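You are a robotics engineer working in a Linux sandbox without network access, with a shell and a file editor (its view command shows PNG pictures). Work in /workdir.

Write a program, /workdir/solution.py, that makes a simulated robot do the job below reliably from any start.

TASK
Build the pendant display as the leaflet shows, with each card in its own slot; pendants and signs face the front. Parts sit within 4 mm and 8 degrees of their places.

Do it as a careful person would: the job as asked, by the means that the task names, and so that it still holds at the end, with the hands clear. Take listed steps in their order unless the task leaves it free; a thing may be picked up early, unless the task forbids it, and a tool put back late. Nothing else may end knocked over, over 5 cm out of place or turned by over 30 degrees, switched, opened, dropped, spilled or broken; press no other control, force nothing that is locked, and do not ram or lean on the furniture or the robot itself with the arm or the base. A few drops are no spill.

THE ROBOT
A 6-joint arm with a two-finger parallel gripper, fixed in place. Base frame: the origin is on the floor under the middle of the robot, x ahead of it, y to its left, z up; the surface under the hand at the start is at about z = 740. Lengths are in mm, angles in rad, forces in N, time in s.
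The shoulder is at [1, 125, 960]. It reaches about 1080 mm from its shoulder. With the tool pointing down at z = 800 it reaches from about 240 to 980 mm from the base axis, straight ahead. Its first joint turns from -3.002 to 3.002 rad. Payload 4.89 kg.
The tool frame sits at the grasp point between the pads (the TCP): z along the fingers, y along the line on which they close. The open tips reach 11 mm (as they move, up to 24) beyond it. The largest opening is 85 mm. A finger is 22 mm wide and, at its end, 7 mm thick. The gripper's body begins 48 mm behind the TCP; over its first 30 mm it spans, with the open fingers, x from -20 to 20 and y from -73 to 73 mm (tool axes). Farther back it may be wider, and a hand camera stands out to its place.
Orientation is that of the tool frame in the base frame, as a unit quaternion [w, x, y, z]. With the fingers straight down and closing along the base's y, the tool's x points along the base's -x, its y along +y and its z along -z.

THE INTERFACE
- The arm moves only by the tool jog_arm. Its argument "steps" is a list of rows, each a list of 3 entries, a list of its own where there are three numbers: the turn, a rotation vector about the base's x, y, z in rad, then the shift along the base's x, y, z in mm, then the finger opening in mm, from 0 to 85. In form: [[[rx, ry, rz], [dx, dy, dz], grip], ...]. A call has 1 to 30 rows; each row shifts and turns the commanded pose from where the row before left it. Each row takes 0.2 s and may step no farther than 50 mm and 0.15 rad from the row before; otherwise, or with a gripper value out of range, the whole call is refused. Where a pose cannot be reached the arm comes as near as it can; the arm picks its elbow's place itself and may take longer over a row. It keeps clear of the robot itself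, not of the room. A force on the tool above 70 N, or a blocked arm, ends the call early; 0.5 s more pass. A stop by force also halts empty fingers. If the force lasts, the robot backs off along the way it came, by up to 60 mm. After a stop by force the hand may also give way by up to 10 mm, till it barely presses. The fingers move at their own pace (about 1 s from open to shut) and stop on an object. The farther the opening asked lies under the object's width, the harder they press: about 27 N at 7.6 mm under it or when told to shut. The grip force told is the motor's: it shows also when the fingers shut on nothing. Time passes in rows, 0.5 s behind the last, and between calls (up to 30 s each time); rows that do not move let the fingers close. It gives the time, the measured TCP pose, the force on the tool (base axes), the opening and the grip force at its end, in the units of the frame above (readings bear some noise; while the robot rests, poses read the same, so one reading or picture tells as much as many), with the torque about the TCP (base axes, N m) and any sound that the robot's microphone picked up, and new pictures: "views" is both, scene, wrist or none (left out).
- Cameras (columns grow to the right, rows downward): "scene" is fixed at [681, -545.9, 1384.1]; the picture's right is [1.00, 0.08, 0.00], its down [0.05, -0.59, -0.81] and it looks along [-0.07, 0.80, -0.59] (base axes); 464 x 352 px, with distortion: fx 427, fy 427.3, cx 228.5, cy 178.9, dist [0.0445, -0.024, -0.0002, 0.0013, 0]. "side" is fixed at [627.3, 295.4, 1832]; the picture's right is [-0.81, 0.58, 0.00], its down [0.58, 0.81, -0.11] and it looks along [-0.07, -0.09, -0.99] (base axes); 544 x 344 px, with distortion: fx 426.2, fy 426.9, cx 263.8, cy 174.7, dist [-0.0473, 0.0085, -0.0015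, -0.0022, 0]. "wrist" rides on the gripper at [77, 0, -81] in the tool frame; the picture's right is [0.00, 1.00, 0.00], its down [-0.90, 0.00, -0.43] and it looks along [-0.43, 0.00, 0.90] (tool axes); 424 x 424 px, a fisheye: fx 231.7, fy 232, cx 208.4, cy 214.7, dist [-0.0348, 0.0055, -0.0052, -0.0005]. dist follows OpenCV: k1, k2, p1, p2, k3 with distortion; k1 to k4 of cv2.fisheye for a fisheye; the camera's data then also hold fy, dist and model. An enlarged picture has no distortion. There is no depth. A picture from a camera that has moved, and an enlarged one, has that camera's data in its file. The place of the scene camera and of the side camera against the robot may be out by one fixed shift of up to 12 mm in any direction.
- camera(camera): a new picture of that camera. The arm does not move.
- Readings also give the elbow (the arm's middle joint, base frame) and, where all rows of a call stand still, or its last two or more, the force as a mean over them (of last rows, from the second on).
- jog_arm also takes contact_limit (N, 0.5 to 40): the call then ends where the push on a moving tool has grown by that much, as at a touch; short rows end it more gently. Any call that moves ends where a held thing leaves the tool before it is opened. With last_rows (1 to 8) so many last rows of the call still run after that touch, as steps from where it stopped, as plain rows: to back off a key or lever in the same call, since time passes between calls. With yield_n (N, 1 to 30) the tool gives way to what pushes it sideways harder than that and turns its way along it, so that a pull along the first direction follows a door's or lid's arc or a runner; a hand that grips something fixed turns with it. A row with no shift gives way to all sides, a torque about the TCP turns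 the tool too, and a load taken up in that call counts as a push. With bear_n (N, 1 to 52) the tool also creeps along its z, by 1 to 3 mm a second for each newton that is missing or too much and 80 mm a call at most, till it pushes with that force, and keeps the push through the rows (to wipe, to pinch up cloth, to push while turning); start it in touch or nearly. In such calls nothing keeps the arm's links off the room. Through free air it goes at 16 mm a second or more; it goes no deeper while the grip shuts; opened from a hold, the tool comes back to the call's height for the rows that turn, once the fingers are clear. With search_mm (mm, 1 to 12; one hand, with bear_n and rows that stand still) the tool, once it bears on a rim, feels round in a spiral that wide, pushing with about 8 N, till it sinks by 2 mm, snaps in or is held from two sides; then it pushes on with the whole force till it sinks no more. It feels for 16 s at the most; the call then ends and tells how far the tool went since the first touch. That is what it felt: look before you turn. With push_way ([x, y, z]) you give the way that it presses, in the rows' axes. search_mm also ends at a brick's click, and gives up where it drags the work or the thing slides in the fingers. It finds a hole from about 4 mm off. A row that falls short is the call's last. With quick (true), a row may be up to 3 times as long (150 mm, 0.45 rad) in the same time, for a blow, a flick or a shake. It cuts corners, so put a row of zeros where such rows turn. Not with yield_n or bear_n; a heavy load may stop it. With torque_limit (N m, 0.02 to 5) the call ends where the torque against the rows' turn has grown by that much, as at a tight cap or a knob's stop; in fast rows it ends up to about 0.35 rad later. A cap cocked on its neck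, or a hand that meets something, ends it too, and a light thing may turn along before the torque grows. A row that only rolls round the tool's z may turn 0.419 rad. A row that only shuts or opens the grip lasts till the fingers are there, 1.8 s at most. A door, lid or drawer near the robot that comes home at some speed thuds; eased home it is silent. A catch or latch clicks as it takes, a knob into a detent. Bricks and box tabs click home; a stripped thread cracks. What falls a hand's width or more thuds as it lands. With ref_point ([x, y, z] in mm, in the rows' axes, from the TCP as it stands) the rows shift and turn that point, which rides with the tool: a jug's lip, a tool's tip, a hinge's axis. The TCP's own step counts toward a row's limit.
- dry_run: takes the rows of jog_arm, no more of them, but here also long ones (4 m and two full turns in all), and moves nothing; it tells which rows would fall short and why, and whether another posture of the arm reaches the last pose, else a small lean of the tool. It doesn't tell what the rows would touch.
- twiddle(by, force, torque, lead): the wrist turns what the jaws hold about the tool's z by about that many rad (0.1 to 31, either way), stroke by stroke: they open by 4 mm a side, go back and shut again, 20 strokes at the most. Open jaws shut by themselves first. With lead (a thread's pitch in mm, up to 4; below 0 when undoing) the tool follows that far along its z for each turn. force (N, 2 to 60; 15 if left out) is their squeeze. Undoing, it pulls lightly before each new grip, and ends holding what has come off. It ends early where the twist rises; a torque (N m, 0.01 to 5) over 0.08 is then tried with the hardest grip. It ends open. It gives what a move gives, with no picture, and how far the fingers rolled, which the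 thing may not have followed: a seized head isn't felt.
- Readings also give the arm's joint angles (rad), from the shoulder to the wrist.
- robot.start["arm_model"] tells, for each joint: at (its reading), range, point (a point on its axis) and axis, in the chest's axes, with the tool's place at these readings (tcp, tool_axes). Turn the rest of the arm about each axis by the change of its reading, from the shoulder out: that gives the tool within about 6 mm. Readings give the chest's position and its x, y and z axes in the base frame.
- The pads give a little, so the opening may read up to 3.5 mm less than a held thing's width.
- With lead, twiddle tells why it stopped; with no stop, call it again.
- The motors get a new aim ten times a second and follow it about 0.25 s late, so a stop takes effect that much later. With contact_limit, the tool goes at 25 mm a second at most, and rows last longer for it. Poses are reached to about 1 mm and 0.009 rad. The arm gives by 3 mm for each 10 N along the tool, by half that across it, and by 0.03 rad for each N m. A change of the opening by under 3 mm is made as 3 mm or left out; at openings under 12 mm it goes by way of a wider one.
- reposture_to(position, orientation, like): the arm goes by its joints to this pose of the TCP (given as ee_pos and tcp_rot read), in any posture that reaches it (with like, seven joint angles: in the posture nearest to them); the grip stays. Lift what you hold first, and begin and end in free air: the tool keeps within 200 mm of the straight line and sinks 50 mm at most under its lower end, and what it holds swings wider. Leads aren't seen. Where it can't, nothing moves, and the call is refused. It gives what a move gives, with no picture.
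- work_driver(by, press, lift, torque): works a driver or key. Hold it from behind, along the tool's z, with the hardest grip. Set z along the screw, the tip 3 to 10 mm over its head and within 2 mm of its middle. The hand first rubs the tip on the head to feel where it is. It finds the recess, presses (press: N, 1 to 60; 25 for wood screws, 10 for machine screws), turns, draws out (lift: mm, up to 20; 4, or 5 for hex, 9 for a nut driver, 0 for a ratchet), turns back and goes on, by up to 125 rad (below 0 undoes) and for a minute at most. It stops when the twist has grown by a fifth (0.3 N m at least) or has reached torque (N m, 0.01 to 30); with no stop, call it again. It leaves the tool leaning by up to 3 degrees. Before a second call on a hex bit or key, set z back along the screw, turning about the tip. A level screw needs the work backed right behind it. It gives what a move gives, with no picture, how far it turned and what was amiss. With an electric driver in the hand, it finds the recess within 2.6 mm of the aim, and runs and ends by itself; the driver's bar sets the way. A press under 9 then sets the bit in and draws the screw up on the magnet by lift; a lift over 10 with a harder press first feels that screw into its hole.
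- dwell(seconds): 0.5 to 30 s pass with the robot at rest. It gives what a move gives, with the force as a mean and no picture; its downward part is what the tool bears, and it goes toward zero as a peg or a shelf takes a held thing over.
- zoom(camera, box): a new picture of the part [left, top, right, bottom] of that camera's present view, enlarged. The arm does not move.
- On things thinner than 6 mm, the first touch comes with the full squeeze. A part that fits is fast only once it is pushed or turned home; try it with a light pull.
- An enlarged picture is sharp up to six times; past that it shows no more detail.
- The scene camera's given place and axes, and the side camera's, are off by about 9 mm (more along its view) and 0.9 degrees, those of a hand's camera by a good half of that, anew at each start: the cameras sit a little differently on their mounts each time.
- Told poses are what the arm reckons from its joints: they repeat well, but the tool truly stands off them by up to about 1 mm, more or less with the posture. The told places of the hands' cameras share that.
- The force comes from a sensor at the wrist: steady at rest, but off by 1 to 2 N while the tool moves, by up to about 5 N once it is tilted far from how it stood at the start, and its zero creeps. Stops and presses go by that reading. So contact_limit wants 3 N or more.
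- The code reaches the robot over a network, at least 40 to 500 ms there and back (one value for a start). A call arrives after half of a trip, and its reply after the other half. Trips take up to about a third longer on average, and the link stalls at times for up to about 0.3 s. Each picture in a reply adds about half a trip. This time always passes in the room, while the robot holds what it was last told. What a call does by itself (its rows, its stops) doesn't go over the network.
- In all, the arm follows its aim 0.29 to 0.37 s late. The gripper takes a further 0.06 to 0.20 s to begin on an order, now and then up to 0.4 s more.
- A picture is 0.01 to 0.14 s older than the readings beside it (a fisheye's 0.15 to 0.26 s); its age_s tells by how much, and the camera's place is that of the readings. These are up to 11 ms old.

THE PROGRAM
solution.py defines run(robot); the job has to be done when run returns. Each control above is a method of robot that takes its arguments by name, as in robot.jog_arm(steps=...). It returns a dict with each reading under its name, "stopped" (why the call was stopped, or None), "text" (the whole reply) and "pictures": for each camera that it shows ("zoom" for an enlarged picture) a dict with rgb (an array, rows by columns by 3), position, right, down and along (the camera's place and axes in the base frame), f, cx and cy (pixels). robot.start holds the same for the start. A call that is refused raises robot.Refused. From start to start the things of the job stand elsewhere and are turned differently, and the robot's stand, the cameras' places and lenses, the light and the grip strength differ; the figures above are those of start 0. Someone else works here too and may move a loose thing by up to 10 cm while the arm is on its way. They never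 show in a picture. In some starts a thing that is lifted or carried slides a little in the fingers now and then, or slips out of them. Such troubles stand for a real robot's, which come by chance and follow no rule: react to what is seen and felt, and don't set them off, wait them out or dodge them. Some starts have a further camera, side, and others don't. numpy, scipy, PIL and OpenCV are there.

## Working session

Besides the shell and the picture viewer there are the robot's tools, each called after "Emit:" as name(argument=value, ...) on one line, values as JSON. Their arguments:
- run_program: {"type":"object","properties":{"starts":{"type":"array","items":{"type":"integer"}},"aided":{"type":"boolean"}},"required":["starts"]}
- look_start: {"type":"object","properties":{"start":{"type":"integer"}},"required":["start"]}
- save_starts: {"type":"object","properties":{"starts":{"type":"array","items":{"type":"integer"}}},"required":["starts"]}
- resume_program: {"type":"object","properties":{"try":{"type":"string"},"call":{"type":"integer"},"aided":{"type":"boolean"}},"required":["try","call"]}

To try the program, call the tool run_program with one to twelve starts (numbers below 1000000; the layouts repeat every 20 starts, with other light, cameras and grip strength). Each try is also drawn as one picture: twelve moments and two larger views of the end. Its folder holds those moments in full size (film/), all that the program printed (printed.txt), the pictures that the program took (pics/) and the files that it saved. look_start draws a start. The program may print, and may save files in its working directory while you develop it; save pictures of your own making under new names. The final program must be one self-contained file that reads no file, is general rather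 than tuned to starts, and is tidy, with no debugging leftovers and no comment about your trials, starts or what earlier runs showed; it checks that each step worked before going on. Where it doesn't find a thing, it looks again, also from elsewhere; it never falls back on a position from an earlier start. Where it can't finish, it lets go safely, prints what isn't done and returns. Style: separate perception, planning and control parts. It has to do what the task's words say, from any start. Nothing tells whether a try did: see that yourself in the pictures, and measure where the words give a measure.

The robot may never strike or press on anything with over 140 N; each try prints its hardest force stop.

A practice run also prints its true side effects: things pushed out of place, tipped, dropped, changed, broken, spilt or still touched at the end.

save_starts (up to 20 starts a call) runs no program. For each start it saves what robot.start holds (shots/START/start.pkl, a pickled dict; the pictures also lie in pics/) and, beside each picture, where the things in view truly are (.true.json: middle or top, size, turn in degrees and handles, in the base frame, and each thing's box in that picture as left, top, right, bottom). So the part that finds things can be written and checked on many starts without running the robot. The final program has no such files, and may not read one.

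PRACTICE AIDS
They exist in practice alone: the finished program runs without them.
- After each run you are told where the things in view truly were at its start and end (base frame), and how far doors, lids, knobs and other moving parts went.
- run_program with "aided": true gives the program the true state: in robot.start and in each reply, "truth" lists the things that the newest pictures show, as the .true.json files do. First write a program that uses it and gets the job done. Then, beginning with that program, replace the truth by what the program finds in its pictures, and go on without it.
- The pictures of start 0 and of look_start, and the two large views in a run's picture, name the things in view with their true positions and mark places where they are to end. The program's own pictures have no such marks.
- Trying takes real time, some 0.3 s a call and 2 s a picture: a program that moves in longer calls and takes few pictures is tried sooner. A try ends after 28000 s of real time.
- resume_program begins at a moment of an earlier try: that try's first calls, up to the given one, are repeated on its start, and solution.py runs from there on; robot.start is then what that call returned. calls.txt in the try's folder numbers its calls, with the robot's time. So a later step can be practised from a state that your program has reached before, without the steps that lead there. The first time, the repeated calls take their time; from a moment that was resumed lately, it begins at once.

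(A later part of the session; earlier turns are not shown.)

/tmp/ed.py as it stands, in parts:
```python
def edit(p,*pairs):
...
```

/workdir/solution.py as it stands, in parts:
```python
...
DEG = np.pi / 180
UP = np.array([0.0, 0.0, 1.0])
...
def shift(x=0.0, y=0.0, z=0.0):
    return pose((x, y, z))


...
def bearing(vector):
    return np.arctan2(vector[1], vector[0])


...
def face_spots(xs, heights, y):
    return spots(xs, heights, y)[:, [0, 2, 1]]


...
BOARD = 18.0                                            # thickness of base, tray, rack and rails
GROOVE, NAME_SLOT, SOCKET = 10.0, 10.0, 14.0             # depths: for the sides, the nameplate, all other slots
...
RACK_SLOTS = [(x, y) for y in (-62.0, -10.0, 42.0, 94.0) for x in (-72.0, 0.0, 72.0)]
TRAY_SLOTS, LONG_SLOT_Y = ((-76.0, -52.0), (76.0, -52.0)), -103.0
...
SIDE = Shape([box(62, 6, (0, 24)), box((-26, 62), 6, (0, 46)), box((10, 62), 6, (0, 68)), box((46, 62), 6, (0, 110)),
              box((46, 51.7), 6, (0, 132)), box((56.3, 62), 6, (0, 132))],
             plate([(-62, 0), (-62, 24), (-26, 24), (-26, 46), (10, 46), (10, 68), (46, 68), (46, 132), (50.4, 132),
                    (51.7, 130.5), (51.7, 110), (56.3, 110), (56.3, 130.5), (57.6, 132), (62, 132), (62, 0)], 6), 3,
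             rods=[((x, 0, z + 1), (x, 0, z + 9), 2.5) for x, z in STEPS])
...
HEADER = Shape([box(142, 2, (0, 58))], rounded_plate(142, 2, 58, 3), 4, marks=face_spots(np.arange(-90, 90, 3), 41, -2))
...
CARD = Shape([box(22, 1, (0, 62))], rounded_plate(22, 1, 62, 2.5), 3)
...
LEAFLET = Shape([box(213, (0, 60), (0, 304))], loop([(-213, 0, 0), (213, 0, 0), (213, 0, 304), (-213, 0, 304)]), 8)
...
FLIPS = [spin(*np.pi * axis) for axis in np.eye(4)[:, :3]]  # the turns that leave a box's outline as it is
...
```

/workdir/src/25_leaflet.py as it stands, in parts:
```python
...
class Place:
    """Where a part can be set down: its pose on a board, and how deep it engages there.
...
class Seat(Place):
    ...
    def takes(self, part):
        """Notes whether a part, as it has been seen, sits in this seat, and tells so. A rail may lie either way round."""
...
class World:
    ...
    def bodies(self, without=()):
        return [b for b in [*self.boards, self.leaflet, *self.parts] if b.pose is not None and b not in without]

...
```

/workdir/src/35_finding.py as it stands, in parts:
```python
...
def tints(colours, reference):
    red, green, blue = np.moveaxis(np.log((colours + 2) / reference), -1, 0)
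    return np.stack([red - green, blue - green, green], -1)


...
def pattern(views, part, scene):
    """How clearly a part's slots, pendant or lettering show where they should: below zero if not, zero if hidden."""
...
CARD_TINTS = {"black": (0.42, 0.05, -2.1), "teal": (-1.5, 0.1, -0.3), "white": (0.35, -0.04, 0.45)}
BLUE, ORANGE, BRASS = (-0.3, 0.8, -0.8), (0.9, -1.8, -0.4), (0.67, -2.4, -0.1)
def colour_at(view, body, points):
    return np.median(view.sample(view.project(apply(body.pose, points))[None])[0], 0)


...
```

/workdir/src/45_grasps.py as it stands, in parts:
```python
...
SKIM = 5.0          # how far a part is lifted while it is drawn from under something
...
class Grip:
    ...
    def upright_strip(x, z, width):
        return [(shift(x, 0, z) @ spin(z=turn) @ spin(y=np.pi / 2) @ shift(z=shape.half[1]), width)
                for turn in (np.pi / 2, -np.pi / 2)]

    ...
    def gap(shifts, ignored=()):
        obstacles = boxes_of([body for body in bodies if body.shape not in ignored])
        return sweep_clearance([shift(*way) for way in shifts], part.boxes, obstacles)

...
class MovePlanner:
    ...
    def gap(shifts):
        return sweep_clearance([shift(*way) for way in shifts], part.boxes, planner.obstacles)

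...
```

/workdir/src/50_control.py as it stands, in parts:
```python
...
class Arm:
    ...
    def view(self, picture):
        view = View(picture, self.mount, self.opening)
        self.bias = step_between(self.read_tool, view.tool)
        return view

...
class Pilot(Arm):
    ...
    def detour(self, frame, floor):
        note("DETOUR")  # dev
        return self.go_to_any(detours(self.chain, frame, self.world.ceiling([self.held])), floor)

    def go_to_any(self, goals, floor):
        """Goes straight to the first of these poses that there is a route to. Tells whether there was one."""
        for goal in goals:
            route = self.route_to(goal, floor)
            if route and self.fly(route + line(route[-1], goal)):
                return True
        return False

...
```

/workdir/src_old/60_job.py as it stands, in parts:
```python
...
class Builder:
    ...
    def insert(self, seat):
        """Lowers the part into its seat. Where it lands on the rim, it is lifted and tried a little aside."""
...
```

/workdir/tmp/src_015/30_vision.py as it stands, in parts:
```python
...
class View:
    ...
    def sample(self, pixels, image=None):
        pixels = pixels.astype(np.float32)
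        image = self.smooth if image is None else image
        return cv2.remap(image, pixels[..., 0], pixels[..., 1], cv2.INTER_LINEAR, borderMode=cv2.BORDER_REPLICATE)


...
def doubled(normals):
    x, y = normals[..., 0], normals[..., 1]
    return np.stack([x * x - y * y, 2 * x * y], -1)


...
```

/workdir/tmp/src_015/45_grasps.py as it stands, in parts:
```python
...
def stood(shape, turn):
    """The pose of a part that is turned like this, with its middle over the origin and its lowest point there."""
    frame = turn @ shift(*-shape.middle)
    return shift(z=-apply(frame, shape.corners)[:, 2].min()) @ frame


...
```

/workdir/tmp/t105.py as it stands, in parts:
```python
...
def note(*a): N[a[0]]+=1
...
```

```bash
cd /workdir; grep -n "" src/*.py | grep -v "# dev$" | awk -F: '{l=$0; sub(/^[^:]*:[^:]*:/,"",l); if (length(l)>120) print $1":"$2": "length(l)": "l}'; grep -c "# dev$" src/*.py; cat dev/hooks.py; cat dev/ed.py
```

```text
src/25_leaflet.py:69: 122:         """Notes whether a part, as it has been seen, sits in this seat, and tells so. A rail may lie either way round."""
src/25_leaflet.py:173: 123:         board, slots = {CARD: (self.rack, RACK_SLOTS), HEADER: (self.tray, [(0, LONG_SLOT_Y)])}.get(part.shape, (None, []))
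src/25_leaflet.py:174: 123:         places = [Place(board, shift(*slot, BOARD - SOCKET) @ stood(part.shape, flip)) for slot in slots for flip in FLIPS]
src/30_vision.py:187: 121:             scores[batch] += some.step * np.einsum("kni,ni->k", view.sample(pixels, field), doubled(trace.normals[some]))
src/35_finding.py:289: 122:         face_spots((-16, -13, 13, 16), (48, 53), -1), face_spots((-1, 1), (29, 31, 33), -3), face_spots((-7, 7), 31, -3)))
src/37_hunting.py:10: 123:               "black": [(0.2, 0.2, -1.5)], "teal": [CARD_TINTS["teal"]], "white": [(0.35, -0.04, 0.6), (0.35, -0.1, -0.2)]}
src/37_hunting.py:37: 123:     weight = np.array([1] + [0.3 if body.shape is LEAFLET else 1 for body in scene])[labels] * view.free * (explained == 0)
src/45_grasps.py:42: 128:                 + [(0, *strip, 11) for place in ((54, 105, 16), (54, 90, 16), (36, 62, 52)) for strip in upright_strip(*place)])
src/45_grasps.py:125: 121:         ways = [way for way in ways if gap(np.linspace(0, 1, 8)[:, None] * way + SKIM * UP) > -1 and gap(way + lift) > 5]
src/45_grasps.py:154: 123:         """The hand's least gap while it comes to a part in that pose and takes it out that way; below zero if it can't."""
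src/45_grasps.py:248: 122:     """Level shifts of a part, best to where it can be gripped, else towards the open: cost, direction's number, shift."""
src/50_control.py:57: 121:         rows = [[step[3:].tolist(), step[:3].tolist(), float(self.grip)] for step in map(step_between, poses, poses[1:])]
src/50_control.py:177: 126:         return bool(goals) and (self.go_to_any(goals, floor) or self.detour(self.aim, floor) and self.go_to_any(goals, floor))
src/55_survey.py:44: 122:         looks = [(bearing(base.middle) + turn + side * DEG, slant, 370) for side, slant in ((-95, 12), (95, 20), (0, 42))]
src/55_survey.py:217: 121:             if fit < 0.45 or part.shape is not SIDE and pattern(views, part, world.bodies()) < 0 or not seat.takes(part):
src/55_survey.py:230: 121:         """Looks closely at a part from both sides and finds which way round it is. Gives its support, if it is there."""
src/55_survey.py:263: 121:         """Whole pictures of a place from several sides, and, if a span is given, enlarged ones of that much round it."""
src/60_job.py:71: 125:         """Takes the held part out of where it is. A card that is wedged would take its rail along, so it is set straight."""
src/10_geometry.py:0
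src/20_models.py:0
src/25_leaflet.py:0
src/30_vision.py:0
src/35_finding.py:4
src/37_hunting.py:1
src/40_planning.py:0
src/45_grasps.py:0
src/50_control.py:3
src/55_survey.py:8
src/60_job.py:13


# ---------------------------------------------------------------- dev hooks
import pickle, traceback
np.set_printoptions(precision=3, suppress=True, linewidth=200)
NOTES, LOG, CALLS = [], [], [0]
ORDER = lambda seats: seats


def note(*a):
    NOTES.append("[%d|%d] " % (CALLS[0], len(LOG) - 1) + " ".join(str(x) for x in a).replace("np.float64", "").replace("np.float32", ""))


_run, _Builder = run, Builder


class Spy:
    def __init__(self, robot):
        self.robot, self.start, self.Refused, self.builder, self.last = robot, robot.start, robot.Refused, None, {}

    def __getattr__(self, name):
        def call(**k):
            r = getattr(self.robot, name)(**k)
            CALLS[0] += 1
            for p in r["pictures"].values():
                b = self.builder
                bodies = [(x.name, [n for n, s in globals().items() if s is x.shape][0], x.pose.copy()) for x in b.world.bodies()]
                LOG.append(dict(p, rgb=cv2.imencode(".png", p["rgb"])[1], call=CALLS[0], mount=b.pilot.mount, opening=b.pilot.opening,
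                                bodies=bodies, held=b.pilot.held.name if b.pilot.held else None, grasp=b.pilot.grasp, truth=r.get("truth")))
            return r
        return call


def run(robot):
    spy = Spy(robot)
    global Builder

    class Builder(_Builder):
        def __init__(self, robot):
            super().__init__(robot)
            spy.builder = self
    try:
        _run(spy)
    except BaseException as e:
        note("CRASH", traceback.format_exc()[-900:])
        print("CRASH", repr(e))
    open("notes.txt", "w").write("\n".join(NOTES) + "\n")
    pickle.dump(LOG, open("log.pkl", "wb"))


import builtins
def print(*a):
    if not str(a[0]).endswith(": x."):
        builtins.print(*[str(x)[:90] for x in a])
def edit(p,*pairs):
    s=open(p).read()
    for a,b in pairs:
        if isinstance(a,tuple):
            i=s.index(a[0]); j=s.index(a[1],i) if a[1] else len(s); s=s[:i]+b+s[j:]
        else:
            assert a in s,(p,a); s=s.replace(a,b)
    open(p,'w').write(s)
```

```bash
cd /workdir; cat src/25_leaflet.py src/37_hunting.py
```

```text
# ======================================================================
# The leaflet: which part goes where, in the order of its steps
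# ======================================================================

CARD_ROWS = (("top", "black", ("ring", "diamond", "round", "bar")),
             ("middle", "teal", ("bar", "ring", "diamond", "round")),
             ("bottom", "white", ("round", "bar", "ring", "diamond")))


class Place:
    """Where a part can be set down: its pose on a board, and how deep it engages there.

    Where the hand can't take the part all the way, short leads from there to the pose in which it is let go.
    """

    steepest = 66 * DEG     # how far the tool may lean
    spare = 12.0            # how much wider than the part the fingers open
    carriers = ()           # the seats whose parts carry this one

    def __init__(self, board, frame, depth=0.0, short=np.eye(4), cost=0.0):
        self.board, self.frame, self.depth, self.short, self.cost = board, frame, depth, short, cost
        self.leeway = min(0.54 * depth, depth - 3.3)    # a part that stops no higher than this is in

    @property
    def pose(self):
        return self.board.pose @ self.frame

    @property
    def handover(self):
        return self.pose @ self.short

    @property
    def way(self):
        """The line along which the part comes down."""
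        return UP


class Seat(Place):
    """A part's place in the display, where other seats' parts may carry it.

    Where the hand has no room to set it upright, the part goes in leaning forward and only part of the way.
    """

    def __init__(self, name, kind, base, frame, depth, carriers=(), lean=0.0):
        engaged = min(depth, 5.5) if lean else depth
        super().__init__(base, frame, engaged, shift(z=depth - engaged + 2) @ spin(x=lean) @ shift(z=-2))
        self.name, self.kind, self.carriers, self.part = name, kind, carriers, None
        self.steepest = (50 if kind.endswith("card") else 25) * DEG

    @property
    def pose(self):
        """Where the part belongs, going by how its carriers truly stand."""
        frames = [seat.part.pose @ inverse(seat.frame) for seat in self.carriers] or [self.board.pose]
        left, right = apply(frames[0] @ self.frame, (-GROOVE_X, 0, 0)), apply(frames[-1] @ self.frame, (GROOVE_X, 0, 0))
        middle = np.r_[(left + right)[:2] / 2, (self.board.pose @ self.frame)[2, 3]]
        return level(middle, bearing(right - left))

    @property
    def way(self):
        return self.handover[:3, 2]

    @property
    def ready(self):
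        """Whether the seat is empty and its carriers are in place."""
        return not self.part and all(seat.part for seat in self.carriers)

    def takes(self, part):
        """Notes whether a part, as it has been seen, sits in this seat, and tells so. A rail may lie either way round."""
        goal = part.at(self.pose)
        if part.shape is RAIL and part.pose[:3, 0] @ goal.pose[:3, 0] < 0:
            part.pose = part.turned(spin(z=np.pi))
        near = np.linalg.norm(part.middle - goal.middle) < (3.8 if part.shape in PLATES else 2.8)
        straight = np.linalg.norm(step_between(part.pose, goal.pose)[3:]) < (10 if part.shape in PLATES else 1.5) * DEG
        even = abs(part.pose[2, 0]) * part.shape.half[0] < 1.5
        self.part = part if part.name == self.kind and near and straight and even else None
        if self.part:
            play = 0.7 * (part.shape is RAIL)
            part.pose = goal.pose @ shift(np.clip((inverse(goal.pose) @ part.pose)[0, 3], -play, play))
        return self.part is part


def leaflet_seats(base):
    foot = BOARD - GROOVE
    sides = [Seat(name + " side", "side", base, level((x, GROOVE_Y, foot), np.pi / 2), GROOVE)
             for name, x in (("left", -GROOVE_X), ("right", GROOVE_X))]
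    for side in sides:      # a side whose low end catches on the rim tips in the fingers, so it is aimed away from that
        side.short = shift(x=0.5)
    rails = {name: Seat(name + " rail", "rail", base, shift(0, GROOVE_Y + y, foot + z), PEG, sides)
             for name, (y, z) in zip(("bottom", "middle", "top"), STEPS)}
    cards = [Seat(f"{colour} {pendant} card", f"{colour} {pendant} card", base,
                  rails[row].frame @ shift(x, 0, BOARD - SOCKET), SOCKET, [rails[row]])
             for row, colour, pendants in CARD_ROWS for x, pendant in zip(SLOT_X, pendants)]
    header = Seat("header", "header", base, shift(0, GROOVE_Y + FORK_X, foot + FORK_FLOOR - NOTCH),
                  FORK_TOP - FORK_FLOOR + NOTCH, sides)
    header.leeway = NOTCH - 4.5
    nameplate = Seat("nameplate", "nameplate", base, shift(0, NAME_SLOT_Y, BOARD - NAME_SLOT), NAME_SLOT, lean=9 * DEG)
    nameplate.spare = 7.0
    return sides + list(rails.values()) + cards + [header, nameplate]


class World:
    """What stands where, as last seen. A thing that has not been found has no pose."""

    def __init__(self):
        self.table = TABLE_HEIGHT
        self.base, self.tray, self.rack = self.boards = Body("base", BASE), Body("tray", TRAY), Body("rack", RACK)
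        self.leaflet = Body("leaflet", LEAFLET)
        self.parts = []
        self.seats = leaflet_seats(self.base)

    def forget(self):
        self.parts = []
        for body in self.bodies():
            body.pose = None

    @property
    def built(self):
        return [seat.part for seat in self.seats if seat.part]

    @property
    def loose(self):
        return [part for part in self.parts if part.pose is not None and part not in self.built]

    def bodies(self, without=()):
        return [b for b in [*self.boards, self.leaflet, *self.parts] if b.pose is not None and b not in without]

    def board_under(self, part):
        """The board that a part's middle is over, if any."""
        for board in self.boards:
            if (np.abs(apply(inverse(board.pose), part.middle)[:2]) < board.shape.half[:2]).all():
                return board
        return None

    def sunk(self, part):
        """How far a part reaches below the top of the table or the board that its middle is over."""
        return self.table + BOARD * bool(self.board_under(part)) - part.corners[:, 2].min()

    def laid_down(self, part):
        """The pose of a part that has come to rest on the table or a board; a plate falls flat."""
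        frame = part.flattened if part.shape in PLATES else part.pose
        return shift(z=self.sunk(part.at(frame))) @ frame

    def holder(self, part):
        """The board on which a part stands, if it is a plate on edge."""
        return self.board_under(part) if part.shape in PLATES and part.slope > 72 * DEG else None

    def in_slot(self, part):
        """Whether a part stands in a slot of a board or a rail."""
        slotted = [body for body in self.bodies([part]) if body in self.boards or body.shape is RAIL]
        return part.shape is not RAIL and part.slope > 60 * DEG and clearance(part.boxes, boxes_of(slotted)) < -3.5

    def plumb(self, part):
        """The pose that a part takes when the fingers close on it: a plate that leans in a slot is set straight."""
        lean = (10 if self.in_slot(part) else 4) * DEG
        if part.shape not in PLATES or part.pose[2, 2] < np.cos(lean) or abs(part.pose[2, 0]) > 0.02:
            return part.pose
        return level(apply(part.pose, (0, 0, SOCKET / 2)), heading(part.pose)) @ shift(z=-SOCKET / 2)

    def unwedging(self, part):
        """The turn about its higher foot that frees a card which is cocked in a slot; None if it is not."""
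        along, _, up = part.pose[2, :3]
        if part.shape is not CARD or not 0.04 < abs(along) < 0.5 * abs(up) or not self.in_slot(part):
            return None
        foot = part.pose @ shift(*CARD.middle + CARD.half * np.sign([along, 0, -up]))
        return foot @ spin(y=np.arctan(along / up)) @ inverse(foot)

    def riders(self, board, without=()):
        return [part for part in self.bodies(without) if part in self.parts and self.board_under(part) is board]

    def slot_of(self, part):
        """The place of a card that stands in the rack, or of the header in the tray, whichever way round; else None."""
        board, slots = {CARD: (self.rack, RACK_SLOTS), HEADER: (self.tray, [(0, LONG_SLOT_Y)])}.get(part.shape, (None, []))
        places = [Place(board, shift(*slot, BOARD - SOCKET) @ stood(part.shape, flip)) for slot in slots for flip in FLIPS]
        return next((place for place in places if part.distance_to(place.pose) < 11), None)

    def put(self, part, frame, clearly):
        """Notes where a loose part has been seen: maybe in a slot of the rack or, if clearly so, in its seat."""
        seen = part.at(frame)
        if part.shape in PLATES and seen.slope < 3 * DEG:
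            seen.pose = seen.flattened
        slot, sunk = self.slot_of(seen), self.sunk(seen)
        amiss = 0 < sunk < (3 if seen.slope > 60 * DEG else 5)
        part.pose = part.likely = slot.pose if slot else shift(z=sunk * amiss) @ seen.pose
        any(seat.takes(part) for seat in self.seats if clearly and seat.ready and seat.kind == part.name)

    def unseat(self, part):
        for seat in self.seats:
            seat.part = None if seat.part is part else seat.part

    def orphans(self):
        """Empties the seats whose carriers are gone, and gives the parts that were in them."""
        parts = []
        for seat in self.seats:
            if seat.part and not all(carrier.part for carrier in seat.carriers):
                parts.append(seat.part)
                seat.part = None
        return parts

    def load(self, part):
        """The parts that this one carries, at first or second hand, in the order in which they were put on."""
        parts = [part]
        for seat in self.seats:
            if seat.part and any(carrier.part in parts for carrier in seat.carriers):
                parts.append(seat.part)
        return parts[1:]

    def in_the_way(self, part):
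        """Whether a loose part lies where the display is built."""
        return clearance(part.boxes, self.base.pose @ box(145, 85, (BOARD + 8, 200))[None]) < 0

    def ceiling(self, without=()):
        return max(body.corners[:, 2].max() for body in self.bodies([self.leaflet, *without]))

    def obstacles(self, without=(), floor=0.0):
        """The boxes of all things, and one for everything up to floor above the table."""
        slab = box(3000, 3000, (self.table - 100, self.table + floor))
        return np.concatenate([slab[None]] + [body.boxes for body in self.bodies(without)])


# ======================================================================
# Perception: finding a part that has fallen, whichever way it lies
# ======================================================================

PART_TINTS = {"side": [MATERIALS["dark"], (0.8, -1.6, -1.0)], "rail": [MATERIALS["cream"]],
              "header": [MATERIALS["red"], MATERIALS["paper"]],
              "nameplate": [BRASS, (0.5, -1.2, 0.6), (0.4, -0.3, -1.4)],
              "black": [(0.2, 0.2, -1.5)], "teal": [CARD_TINTS["teal"]], "white": [(0.35, -0.04, 0.6), (0.35, -0.1, -0.2)]}


def strange_clues(view, part, scene):
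    """Per pixel, what the known things don't explain: the edges, and how much the colour is the part's."""
    def likeness(seen):
        misses = (seen[..., None, :] - np.array(PART_TINTS[part.name.split()[0]])) / (0.28, 0.6, 0.6)
        return np.exp(-0.5 * (misses ** 2).sum(-1)).max(-1)

    seen, labels = tints(view.smooth, view.table_colour), np.zeros(view.free.shape, np.uint8)
    scene = sorted(scene, key=lambda body: body.corners[:, 2].max() * (body.shape is not LEAFLET))
    for number, body in enumerate(scene):
        view.paint(labels, inverse(view.camera) @ body.boxes, number + 1)
    expected = np.zeros((len(scene) + 1, 3))
    for number in np.unique(labels[view.free & (labels > 0)]):
        expected[number] = np.median(seen[view.free & (labels == number)], 0)
    change = seen - expected[labels]
    change[..., 2] *= np.where(change[..., 2] < 0, 0.4, 1.0)
    known = np.maximum(np.exp(-0.5 * ((change / (0.15, 0.3, 0.22)) ** 2).sum(-1)), likeness(expected)[labels])
    if part.shape is SIDE:
        known[np.array([False] + [body.shape in (BASE, SIDE) for body in scene])[labels]] = 1
    explained = cv2.morphologyEx(labels, cv2.MORPH_GRADIENT, np.ones((3, 3), np.uint8))
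    for body in scene:
        radius = max(2, round(2.6 * view.focal[0] / np.linalg.norm(view.camera[:3, 3] - body.middle)))
        for pixel in view.project(apply(body.pose, Trace(view, body, scene).points)):
            cv2.circle(explained, np.rint(pixel).astype(int).tolist(), radius, 1, -1)
    own = likeness(seen)
    weight = np.array([1] + [0.3 if body.shape is LEAFLET else 1 for body in scene])[labels] * view.free * (explained == 0)
    edge_weight = weight * (0.3 + 0.7 * cv2.dilate(np.float32(own), np.ones((5, 5), np.uint8)))
    colour = np.float32(own * (1 - known) * weight)
    colour = np.maximum(colour - cv2.GaussianBlur(colour, (0, 0), 30), 0) - 0.3 * (1 - own) * weight
    return np.float32(view.edges * edge_weight[..., None]), np.float32(colour)


def settle(views, part, scene):
    """Fits a part that may lie any way, and gives its support."""
    if part.shape.half[0] > 100:
        search(views, part, scene, np.array([26, 0, 0, 0, 0, 0]), 1.3)
    refine(views, {part: (2, 2, 2, 0.05, 0.05, 0.05)}, scene, blurs=(2.5, 1.5, 1.0, 0.7, 0.5, 0.35))
    return support(views, part, scene)


def fit_fallen(views, part, scene, lying):
    """Fits a part whose pose is roughly known. Gives the support and the fitted part.

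    A rail may have rolled over, and a low plate may truly be in the pose lying, or beside it. Their long edges fit in
    many places, but they can't be sunk into anything solid.
    """
    solids = [body for body in scene if body.shape not in (LEAFLET, *PLATES)]
    ground = np.concatenate([boxes_of(solids), [solids[0].pose @ box(3000, 3000, (-100, 0))]])
    low, tilt = part.shape in PLATES and part.slope < 60 * DEG, 6 / part.shape.half[0] * (part.shape in PLATES)
    starts = [(part.pose, (4, 4, 4, 0.13 * (part.shape is CARD), tilt, 0))]
    if low:
        starts.append((lying, (16, 2, 20, 0, 2 * tilt, 0)))
    elif part.shape is RAIL:
        starts = [(part.turned(spin(x=quarter * np.pi / 2)), span)
                  for span in ((4, 4, 4, 0, 0, 0), (4, 10, 10, 0.27, 0.03, 0)) for quarter in range(4)]
    fits = []
    for frame, span in starts:
        guess = part.at(frame)
        search(views, guess, scene, np.array(span), 2.0)
        fit = settle(views, guess, scene)
        fits.append((fit + 0.05 * min(clearance(guess.boxes, ground) + 3, 0) * (low or part.shape is RAIL), guess))
    return max(fits, key=lambda fit: fit[0])


class Room:
    """How far each spot near a place is from the known things; inside them, that is below zero."""

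    CELL = 4.0

    def __init__(self, bodies, place, reach, table):
        boxes = boxes_of(bodies)
        self.origin = np.array([place[0] - reach, place[1] - reach, table - 5 * self.CELL])
        self.size = np.ceil(np.array([2 * reach, 2 * reach, 240]) / self.CELL).astype(int)
        grid = np.float32(np.moveaxis(np.indices(self.size), 0, -1) * self.CELL + self.origin)
        self.gaps = np.minimum(grid[..., 2] - table, 20)
        for solid, corners in zip(boxes, corners_of(boxes)):
            near = tuple(map(slice, self.cells(corners.min(0) - 20), self.cells(corners.max(0) + 20) + 1))
            half = np.linalg.norm(solid[:3, :3], axis=0)
            gaps = ((np.abs(apply(inverse(solid), grid[near])) - 1) * half).max(-1)
            self.gaps[near] = np.minimum(self.gaps[near], gaps)
        for body, depth in itertools.product(bodies, np.arange(0, SOCKET, 3)):
            slots = apply(body.pose, body.shape.points[body.shape.depths > 0] - depth * UP)
            self.gaps[tuple(self.cells(slots).T)] = 0

    def cells(self, points):
        return np.clip(np.rint((points - self.origin) / self.CELL), 0, self.size - 1).astype(int)

    def gaps_at(self, points):
        return self.gaps[tuple(np.moveaxis(self.cells(points), -1, 0))]

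    def oddness(self, points):
        """How far each set of points is from resting on something: sunk into it, or afloat."""
        gaps = self.gaps_at(points)
        return 0.3 * np.maximum(-gaps - 2, 0).mean(1) + 0.02 * np.maximum(gaps.min(1) - 6, 0)


class Hunt:
    """A search by many guesses, each of which climbs towards what the pictures show."""

    def __init__(self, views, part, scene, table, spread):
        self.views, self.part, self.scene, self.table, self.spread = views, part, scene, table, spread
        shape = part.shape
        self.clues = [strange_clues(view, part, scene) for view in views]
        self.room = Room(scene, part.middle, 2.5 * spread + 150, table)
        self.random = np.random.default_rng(len(views))
        self.half = shape.half
        inner = self.random.uniform(np.maximum(shape.low, -120), np.minimum(shape.high, 120), (400, 3))
        inside = np.any([(np.abs(apply(inverse(b), inner)) < 1).all(1) for b in shape.boxes], 0)
        order = self.random.permutation(np.flatnonzero((shape.depths == 0) & (shape.radii == 0)))
        self.inner, self.rims = inner[inside] - shape.middle, shape.points[order] - shape.middle
        self.tangents = shape.tangents[order]

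    def rate(self, turns, middles, count, cell):
        """How well each guess fits, going by that many points on its edges and in its body."""
        points = np.r_[self.inner[:count], self.rims[:count], self.rims[:count] + self.tangents[:count]]
        faces = self.half.prod() / self.half
        clues = []
        for view, images in zip(self.views, self.clues):
            scale = view.focal[0] / np.linalg.norm(view.camera[:3, 3] - middles.mean(0))
            clues.append([cv2.GaussianBlur(image, (0, 0), max(0.5 * cell * scale, 0.5)) for image in images])
        scores = []
        for first in range(0, len(turns), 10000):
            axes, places = turns[first:first + 10000], middles[first:first + 10000]
            placed, score = points @ axes.transpose(0, 2, 1) + places[:, None], 0
            for view, (edges, colour) in zip(self.views, clues):
                inner, rims, ahead = np.split(view.lens(np.float32(apply(inverse(view.camera), placed))), 3, 1)
                area = np.abs(np.einsum("ni,nij->nj", unit(places - view.camera[:3, 3]), axes)) @ faces / faces.max()
                score += view.sample(inner, colour).mean(1) * np.sqrt(area)
                score -= (view.sample(rims, edges) * doubled(unit(ahead - rims))).sum(2).mean(1) * (1.5 + cell / 3)
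            astray = ((places - self.part.middle)[:, :2] ** 2).sum(1) / self.spread ** 2
            scores.append(score / len(self.views) - self.room.oddness(placed[:, :2 * count]) - 0.05 * astray)
        return np.concatenate(scores)

    def likely_spots(self, count):
        """Spots near where the part was last, mostly those that show its colour from all sides."""
        places = self.random.normal(self.part.middle, 1.6 * self.spread, (600, 500, 3))
        places[..., 2] = self.table + self.random.exponential(50, places.shape[:2])
        colour = np.mean([view.sample(view.project(places), clue[1]) for view, clue in zip(self.views, self.clues)], 0)
        weights = ((np.maximum(colour, 0) + 0.03) ** 3 * (self.room.gaps_at(places) > -3)).ravel().astype(float)
        return self.random.choice(places.reshape(-1, 3), count, p=weights / weights.sum())

    def guesses(self, count):
        """Poses in which the part may have come to rest."""
        def mostly(usual, chance, other):
            return np.where(self.random.random(count) < chance, usual, other)

        anyhow = self.random.uniform(-np.pi, np.pi, (3, count))
        quarters = self.random.integers(4, size=(2, count)) * np.pi / 2
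        tumbled = mostly(quarters[0] * (self.part.shape in (SIDE, CARD)), 0.6, anyhow[1] / 2)
        angles = [mostly(self.random.normal(heading(self.part.pose), 0.4, count), 0.5, anyhow[0]),
                  mostly(mostly(0, 0.5, self.random.normal(0, 0.2, count)), 0.75, tumbled),
                  mostly(quarters[1], 0.65, anyhow[2])]
        turns = Rotation.from_euler("ZYX", np.transpose(angles)).as_matrix()
        middles = self.likely_spots(count) - np.einsum("nij,nj->ni", turns, self.random.choice(self.inner, count))
        middles[::3] = self.random.normal(self.part.middle, self.spread, middles[::3].shape)
        lowest = (turns[:, 2] @ (self.part.shape.corners - self.part.shape.middle).T).min(1)
        middles[:, 2] = self.table - lowest + mostly(mostly(0, 0.5, BOARD), 0.75, self.random.uniform(0, 110, count))
        return turns, middles

    def climb(self, turns, middles, cell, tries=30):
        """Replaces each guess by the best of some near it. Gives the new guesses and their scores."""
        levers = np.hypot(np.roll(self.half, 1), np.roll(self.half, 2))
        moves = self.random.normal(0, cell, (len(turns), tries, 6)) / np.r_[0.7, 0.7, 0.7, 0.7 * levers]
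        moves *= self.random.random(moves.shape) < 0.4
        moves[:, 0] = 0
        places = (middles[:, None] + moves[..., :3] @ turns.transpose(0, 2, 1)).reshape(-1, 3)
        axes = np.repeat(turns, tries, 0) @ Rotation.from_rotvec(moves[..., 3:].reshape(-1, 3)).as_matrix()
        scores = self.rate(axes, places, 48, cell).reshape(-1, tries)
        best = scores.argmax(1) + np.arange(len(turns)) * tries
        return axes[best], places[best], scores.max(1)

    def varied(self, turns, middles, scores, count):
        """The best guesses, of which no two lie in nearly the same place."""
        order = np.argsort(-scores)
        cells = np.c_[np.floor(middles / 20), np.rint(1.5 * turns).reshape(-1, 9)]
        firsts = np.unique(cells[order], axis=0, return_index=True)[1]
        best = order[np.sort(firsts)[:count]]
        return turns[best], middles[best], scores[best]

    def run(self, hints=()):
        """The likeliest poses of the part, the best first; hints are poses that are weighed as well."""
        turns, middles = self.guesses(300000)
        for count, keep in ((8, 25000), (40, 400)):
            turns, middles, scores = self.varied(turns, middles, self.rate(turns, middles, count, 8), keep)
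        for cell, keep in ((8, 300), (6, 200), (5, 150), (4, 100), (3, 80), (2, 60), (1.5, 40), (1, 24)):
            for _ in range(3):
                turns, middles, scores = self.climb(turns, middles, cell)
            turns, middles, scores = self.varied(turns, middles, scores, keep)
        frames = [pose(middle, turn_of(turn)) @ shift(*-self.part.shape.middle) for turn, middle in zip(turns, middles)]
        fits = []
        for score, frame in zip(list(scores) + [scores[0]] * len(hints), frames + list(hints)):
            guess = self.part.at(frame)
            fits.append((score + 1.5 * settle(self.views, guess, self.scene), guess))
        note("hunt", [(round(s, 2), g.middle.round().tolist()) for s, g in sorted(fits, key=lambda fit: -fit[0])[:3]])  # dev
        return [guess for _, guess in sorted(fits, key=lambda fit: -fit[0])]
```

```bash
cd /workdir; rm -rf bak_src_030; cp -r src bak_src_030; sed -n 180,190p src/30_vision.py; sed -n 283,305p src/35_finding.py; grep -n -B3 -A3 "# dev$" src/35_finding.py | cut -c1-170
```

```text
            continue
        trace.linearise()
        field = cv2.GaussianBlur(view.edges, (0, 0), max(0.4 * cell * np.median(trace.scale), 0.5))
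        some = slice(0, None, 1 + len(moves) * len(trace.points) // 8000000)
        for batch in (slice(first, first + 2000) for first in range(0, len(moves), 2000)):
            points = (trace.points[some] - body.shape.middle) @ turns[batch].transpose(0, 2, 1) + moves[batch, None, :3]
            pixels = view.project(apply(body.pose, points + body.shape.middle))
            scores[batch] += some.step * np.einsum("kni,ni->k", view.sample(pixels, field), doubled(trace.normals[some]))
    body.pose = body.turned(pose(*np.split(moves[scores.argmax()], 2)))


def card_misfits(view, card, reference):
    """How badly a card's face fits each name, by the card's colour and by its pendant's middle and flanks."""
    def misfit(seen, wanted):
        return np.linalg.norm((seen - wanted) * (1, 0.5, 0.6))

    ground, middle, flanks = (tints(colour_at(view, card, points), reference) for points in (
        face_spots((-16, -13, 13, 16), (48, 53), -1), face_spots((-1, 1), (29, 31, 33), -3), face_spots((-7, 7), 31, -3)))
    pendants = {"ring": (ground, flanks), "round": (BLUE, BLUE), "diamond": (ORANGE, ORANGE), "bar": (BRASS, ground)}
    return {f"{colour} {pendant} card": misfit(ground, tint) + misfit(middle, centre) + 0.5 * misfit(flanks, sides)
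            for colour, tint in CARD_TINTS.items() for pendant, (centre, sides) in pendants.items()}


def name_cards(views, cards, table_colour):
    """Gives each card its name, using every name once. Tells how many were not each card's first choice."""
    costs = 0
    for view in views:
        table = [card_misfits(view, card, table_colour * view.table_colour[1] / table_colour[1]) for card in cards]
        costs = costs + np.array([list(row.values()) for row in table])
    choices = linear_sum_assignment(costs)[1]
    for card, choice in zip(cards, choices):
        card.name = list(table[0])[choice]
    note("names", (choices != costs.argmin(1)).sum(), np.diff(np.sort(costs, 1)[:, :2]).min())  # dev
    return int((choices != costs.argmin(1)).sum())
164-    else:
165-        fits = [fit(doubt, height, (0, 0, spread, 0, tilt, 0), (0.5, 0.3, 1.0, 0.005, 0.008, 0.004))
166-                for doubt, height, spread, tilt in ((0, 0, 0, 0), (0.1, 7, 5, 0.06))]
167:    note("rival", [round(fit[0], 2) for fit in fits])  # dev
168-    found, _, part.pose = max(fits, key=lambda fit: fit[0] - fit[1])
169-    return found
170-
--
206-        guess = part.at(frame)
207-        refine(views, {guess: (0.5, 1.5, 1.5, 0.03, 0.005, 0.005)}, others, blurs=(1.5, 1.0, 0.5))
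208-        agreement = 0.02 * frame[:3, 0] @ likely[:3, 0] + 0.01 * frame[:3, 2] @ likely[:3, 2]
209:        note("orient", round(pattern(views, guess, others), 3), round(agreement, 3), frame[2, :3].round(1))  # dev
210-        return pattern(views, guess, others) + agreement
211-
212-    if part.shape is SIDE:
--
266-                    fits.append((locate(views, rail, scene, 6), rail))
267-    rails = []
268-    for fit, rail in sorted(fits, key=lambda pair: -pair[0]):
269:        note("rail?", round(fit, 2), rail.middle.round(), rail.pose[2, 2].round(1))  # dev
270-        if fit > 0.5 and len(rails) < wanted and clearance(rail.boxes, boxes_of(scene + rails)) > -3:
271-            rails.append(rail)
272-    return rails
--
301-    choices = linear_sum_assignment(costs)[1]
302-    for card, choice in zip(cards, choices):
303-        card.name = list(table[0])[choice]
304:    note("names", (choices != costs.argmin(1)).sum(), np.diff(np.sort(costs, 1)[:, :2]).min())  # dev
305-    return int((choices != costs.argmin(1)).sum())
```

```bash
cd /workdir; python3 - <<'E'
import sys; sys.path.insert(0,'dev')
from ed import edit
edit('src/25_leaflet.py',
 ('"""Notes whether a part, as it has been seen, sits in this seat, and tells so. A rail may lie either way round."""',
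  '"""Notes and tells whether a part, as it has been seen, sits in this seat. A rail may lie either way round."""'),
 ('''        board, slots = {CARD: (self.rack, RACK_SLOTS), HEADER: (self.tray, [(0, LONG_SLOT_Y)])}.get(part.shape, (None, []))
        places = [Place(board, shift(*slot, BOARD - SOCKET) @ stood(part.shape, flip)) for slot in slots for flip in FLIPS]
''','''        homes = {CARD: (self.rack, RACK_SLOTS), HEADER: (self.tray, [(0, LONG_SLOT_Y)])}
        board, slots = homes.get(part.shape, (None, []))
        places = [Place(board, shift(*slot, BOARD - SOCKET) @ stood(part.shape, flip))
                  for slot in slots for flip in FLIPS]
'''))
edit('src/30_vision.py',
 ('''            scores[batch] += some.step * np.einsum("kni,ni->k", view.sample(pixels, field), doubled(trace.normals[some]))
''','''            edges = view.sample(pixels, field)
            scores[batch] += some.step * np.einsum("kni,ni->k", edges, doubled(trace.normals[some]))
'''))
edit('src/35_finding.py',
 ('''    ground, middle, flanks = (tints(colour_at(view, card, points), reference) for points in (
        face_spots((-16, -13, 13, 16), (48, 53), -1), face_spots((-1, 1), (29, 31, 33), -3), face_spots((-7, 7), 31, -3)))
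''','''    patches = ((-16, -13, 13, 16), (48, 53), -1), ((-1, 1), (29, 31, 33), -3), ((-7, 7), 31, -3)
    ground, middle, flanks = (tints(colour_at(view, card, face_spots(*patch)), reference) for patch in patches)
'''))
edit('src/37_hunting.py',
 ('''              "nameplate": [BRASS, (0.5, -1.2, 0.6), (0.4, -0.3, -1.4)],
              "black": [(0.2, 0.2, -1.5)], "teal": [CARD_TINTS["teal"]], "white": [(0.35, -0.04, 0.6), (0.35, -0.1, -0.2)]}
''','''              "nameplate": [BRASS, (0.5, -1.2, 0.6), (0.4, -0.3, -1.4)], "black": [(0.2, 0.2, -1.5)],
              "teal": [CARD_TINTS["teal"]], "white": [(0.35, -0.04, 0.6), (0.35, -0.1, -0.2)]}
'''),
 ('''    weight = np.array([1] + [0.3 if body.shape is LEAFLET else 1 for body in scene])[labels] * view.free * (explained == 0)
''','''    trust = np.array([1] + [0.3 if body.shape is LEAFLET else 1 for body in scene])
    weight = trust[labels] * view.free * (explained == 0)
'''))
edit('src/45_grasps.py',
 ('''                + [(0, *strip, 11) for place in ((54, 105, 16), (54, 90, 16), (36, 62, 52)) for strip in upright_strip(*place)])
''','''                + [(0, *strip, 11) for place in ((54, 105, 16), (54, 90, 16), (36, 62, 52))
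                   for strip in upright_strip(*place)])
'''),
 ('''        ways = [way for way in ways if gap(np.linspace(0, 1, 8)[:, None] * way + SKIM * UP) > -1 and gap(way + lift) > 5]
''','''        ways = [way for way in ways if gap(np.linspace(0, way, 8) + SKIM * UP) > -1 and gap(way + lift) > 5]
'''),
 ('''"""The hand's least gap while it comes to a part in that pose and takes it out that way; below zero if it can't."""''',
  '''"""The hand's least gap as it takes a part in that pose out that way; below zero if it can't."""'''),
 ('''"""Level shifts of a part, best to where it can be gripped, else towards the open: cost, direction's number, shift."""''',
  '''"""Level shifts of a part to where it can be gripped, else towards the open: cost, direction's number, shift."""'''))
edit('src/50_control.py',
 ('''        rows = [[step[3:].tolist(), step[:3].tolist(), float(self.grip)] for step in map(step_between, poses, poses[1:])]
''','''        steps = map(step_between, poses, poses[1:])
        rows = [[step[3:].tolist(), step[:3].tolist(), float(self.grip)] for step in steps]
'''),
 ('''        return bool(goals) and (self.go_to_any(goals, floor) or self.detour(self.aim, floor) and self.go_to_any(goals, floor))
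''','''        if not goals:
            return False
        return self.go_to_any(goals, floor) or self.detour(self.aim, floor) and self.go_to_any(goals, floor)
'''))
edit('src/55_survey.py',
 ('''        looks = [(bearing(base.middle) + turn + side * DEG, slant, 370) for side, slant in ((-95, 12), (95, 20), (0, 42))]
''','''        looks = [(bearing(base.middle) + turn + side * DEG, slant, 370)
                 for side, slant in ((-95, 12), (95, 20), (0, 42))]
'''),
 ('''            if fit < 0.45 or part.shape is not SIDE and pattern(views, part, world.bodies()) < 0 or not seat.takes(part):
''','''            wrong_way = fit >= 0.45 and part.shape is not SIDE and pattern(views, part, world.bodies()) < 0
            if fit < 0.45 or wrong_way or not seat.takes(part):
'''),
 ('''"""Looks closely at a part from both sides and finds which way round it is. Gives its support, if it is there."""''',
  '''"""Looks at a part from both sides and finds which way round it is. Gives its support, if it is there."""'''),
 ('''"""Whole pictures of a place from several sides, and, if a span is given, enlarged ones of that much round it."""''',
  '''"""Whole pictures of a place from several sides and, given a span, enlarged ones of that much round it."""'''))
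edit('src/60_job.py',
 ('''"""Takes the held part out of where it is. A card that is wedged would take its rail along, so it is set straight."""''',
  '''"""Takes the held part out. A wedged card would take its rail along, so it is set straight first."""'''))
E
cat > dev/final.sh <<'E'
#!/bin/bash
cd /workdir; cat src/*.py | grep -v '# dev$' > solution.py; python3 -m py_compile solution.py && wc -l solution.py
awk 'length>120{print FILENAME": "FNR": "length}' solution.py; grep -n "note(\|open(\|pickle\|truth" solution.py
E
chmod +x dev/final.sh; dev/final.sh; cp solution.py tmp/clean_a.py; python3 -m pyflakes solution.py 2>&1 | head; python3 tmp/t105.py runs/019_start32 runs/017_start20 2>&1 | tail -3; dev/build.sh dev/hooks.py
```

```text
2566 solution.py
python3.13: No module named pyflakes
12 ................... {'look': 8} {'look': 47, 'MOVES': 19} fails [] [] rows 2131 worst 0.60 13s
0 .... rail:Sd(w24 10>10).............. {'look': 8} {'look': 47, 'MOVES': 19} fails [] [] rows 2014 worst 0.38 17s
2649 solution.py
```

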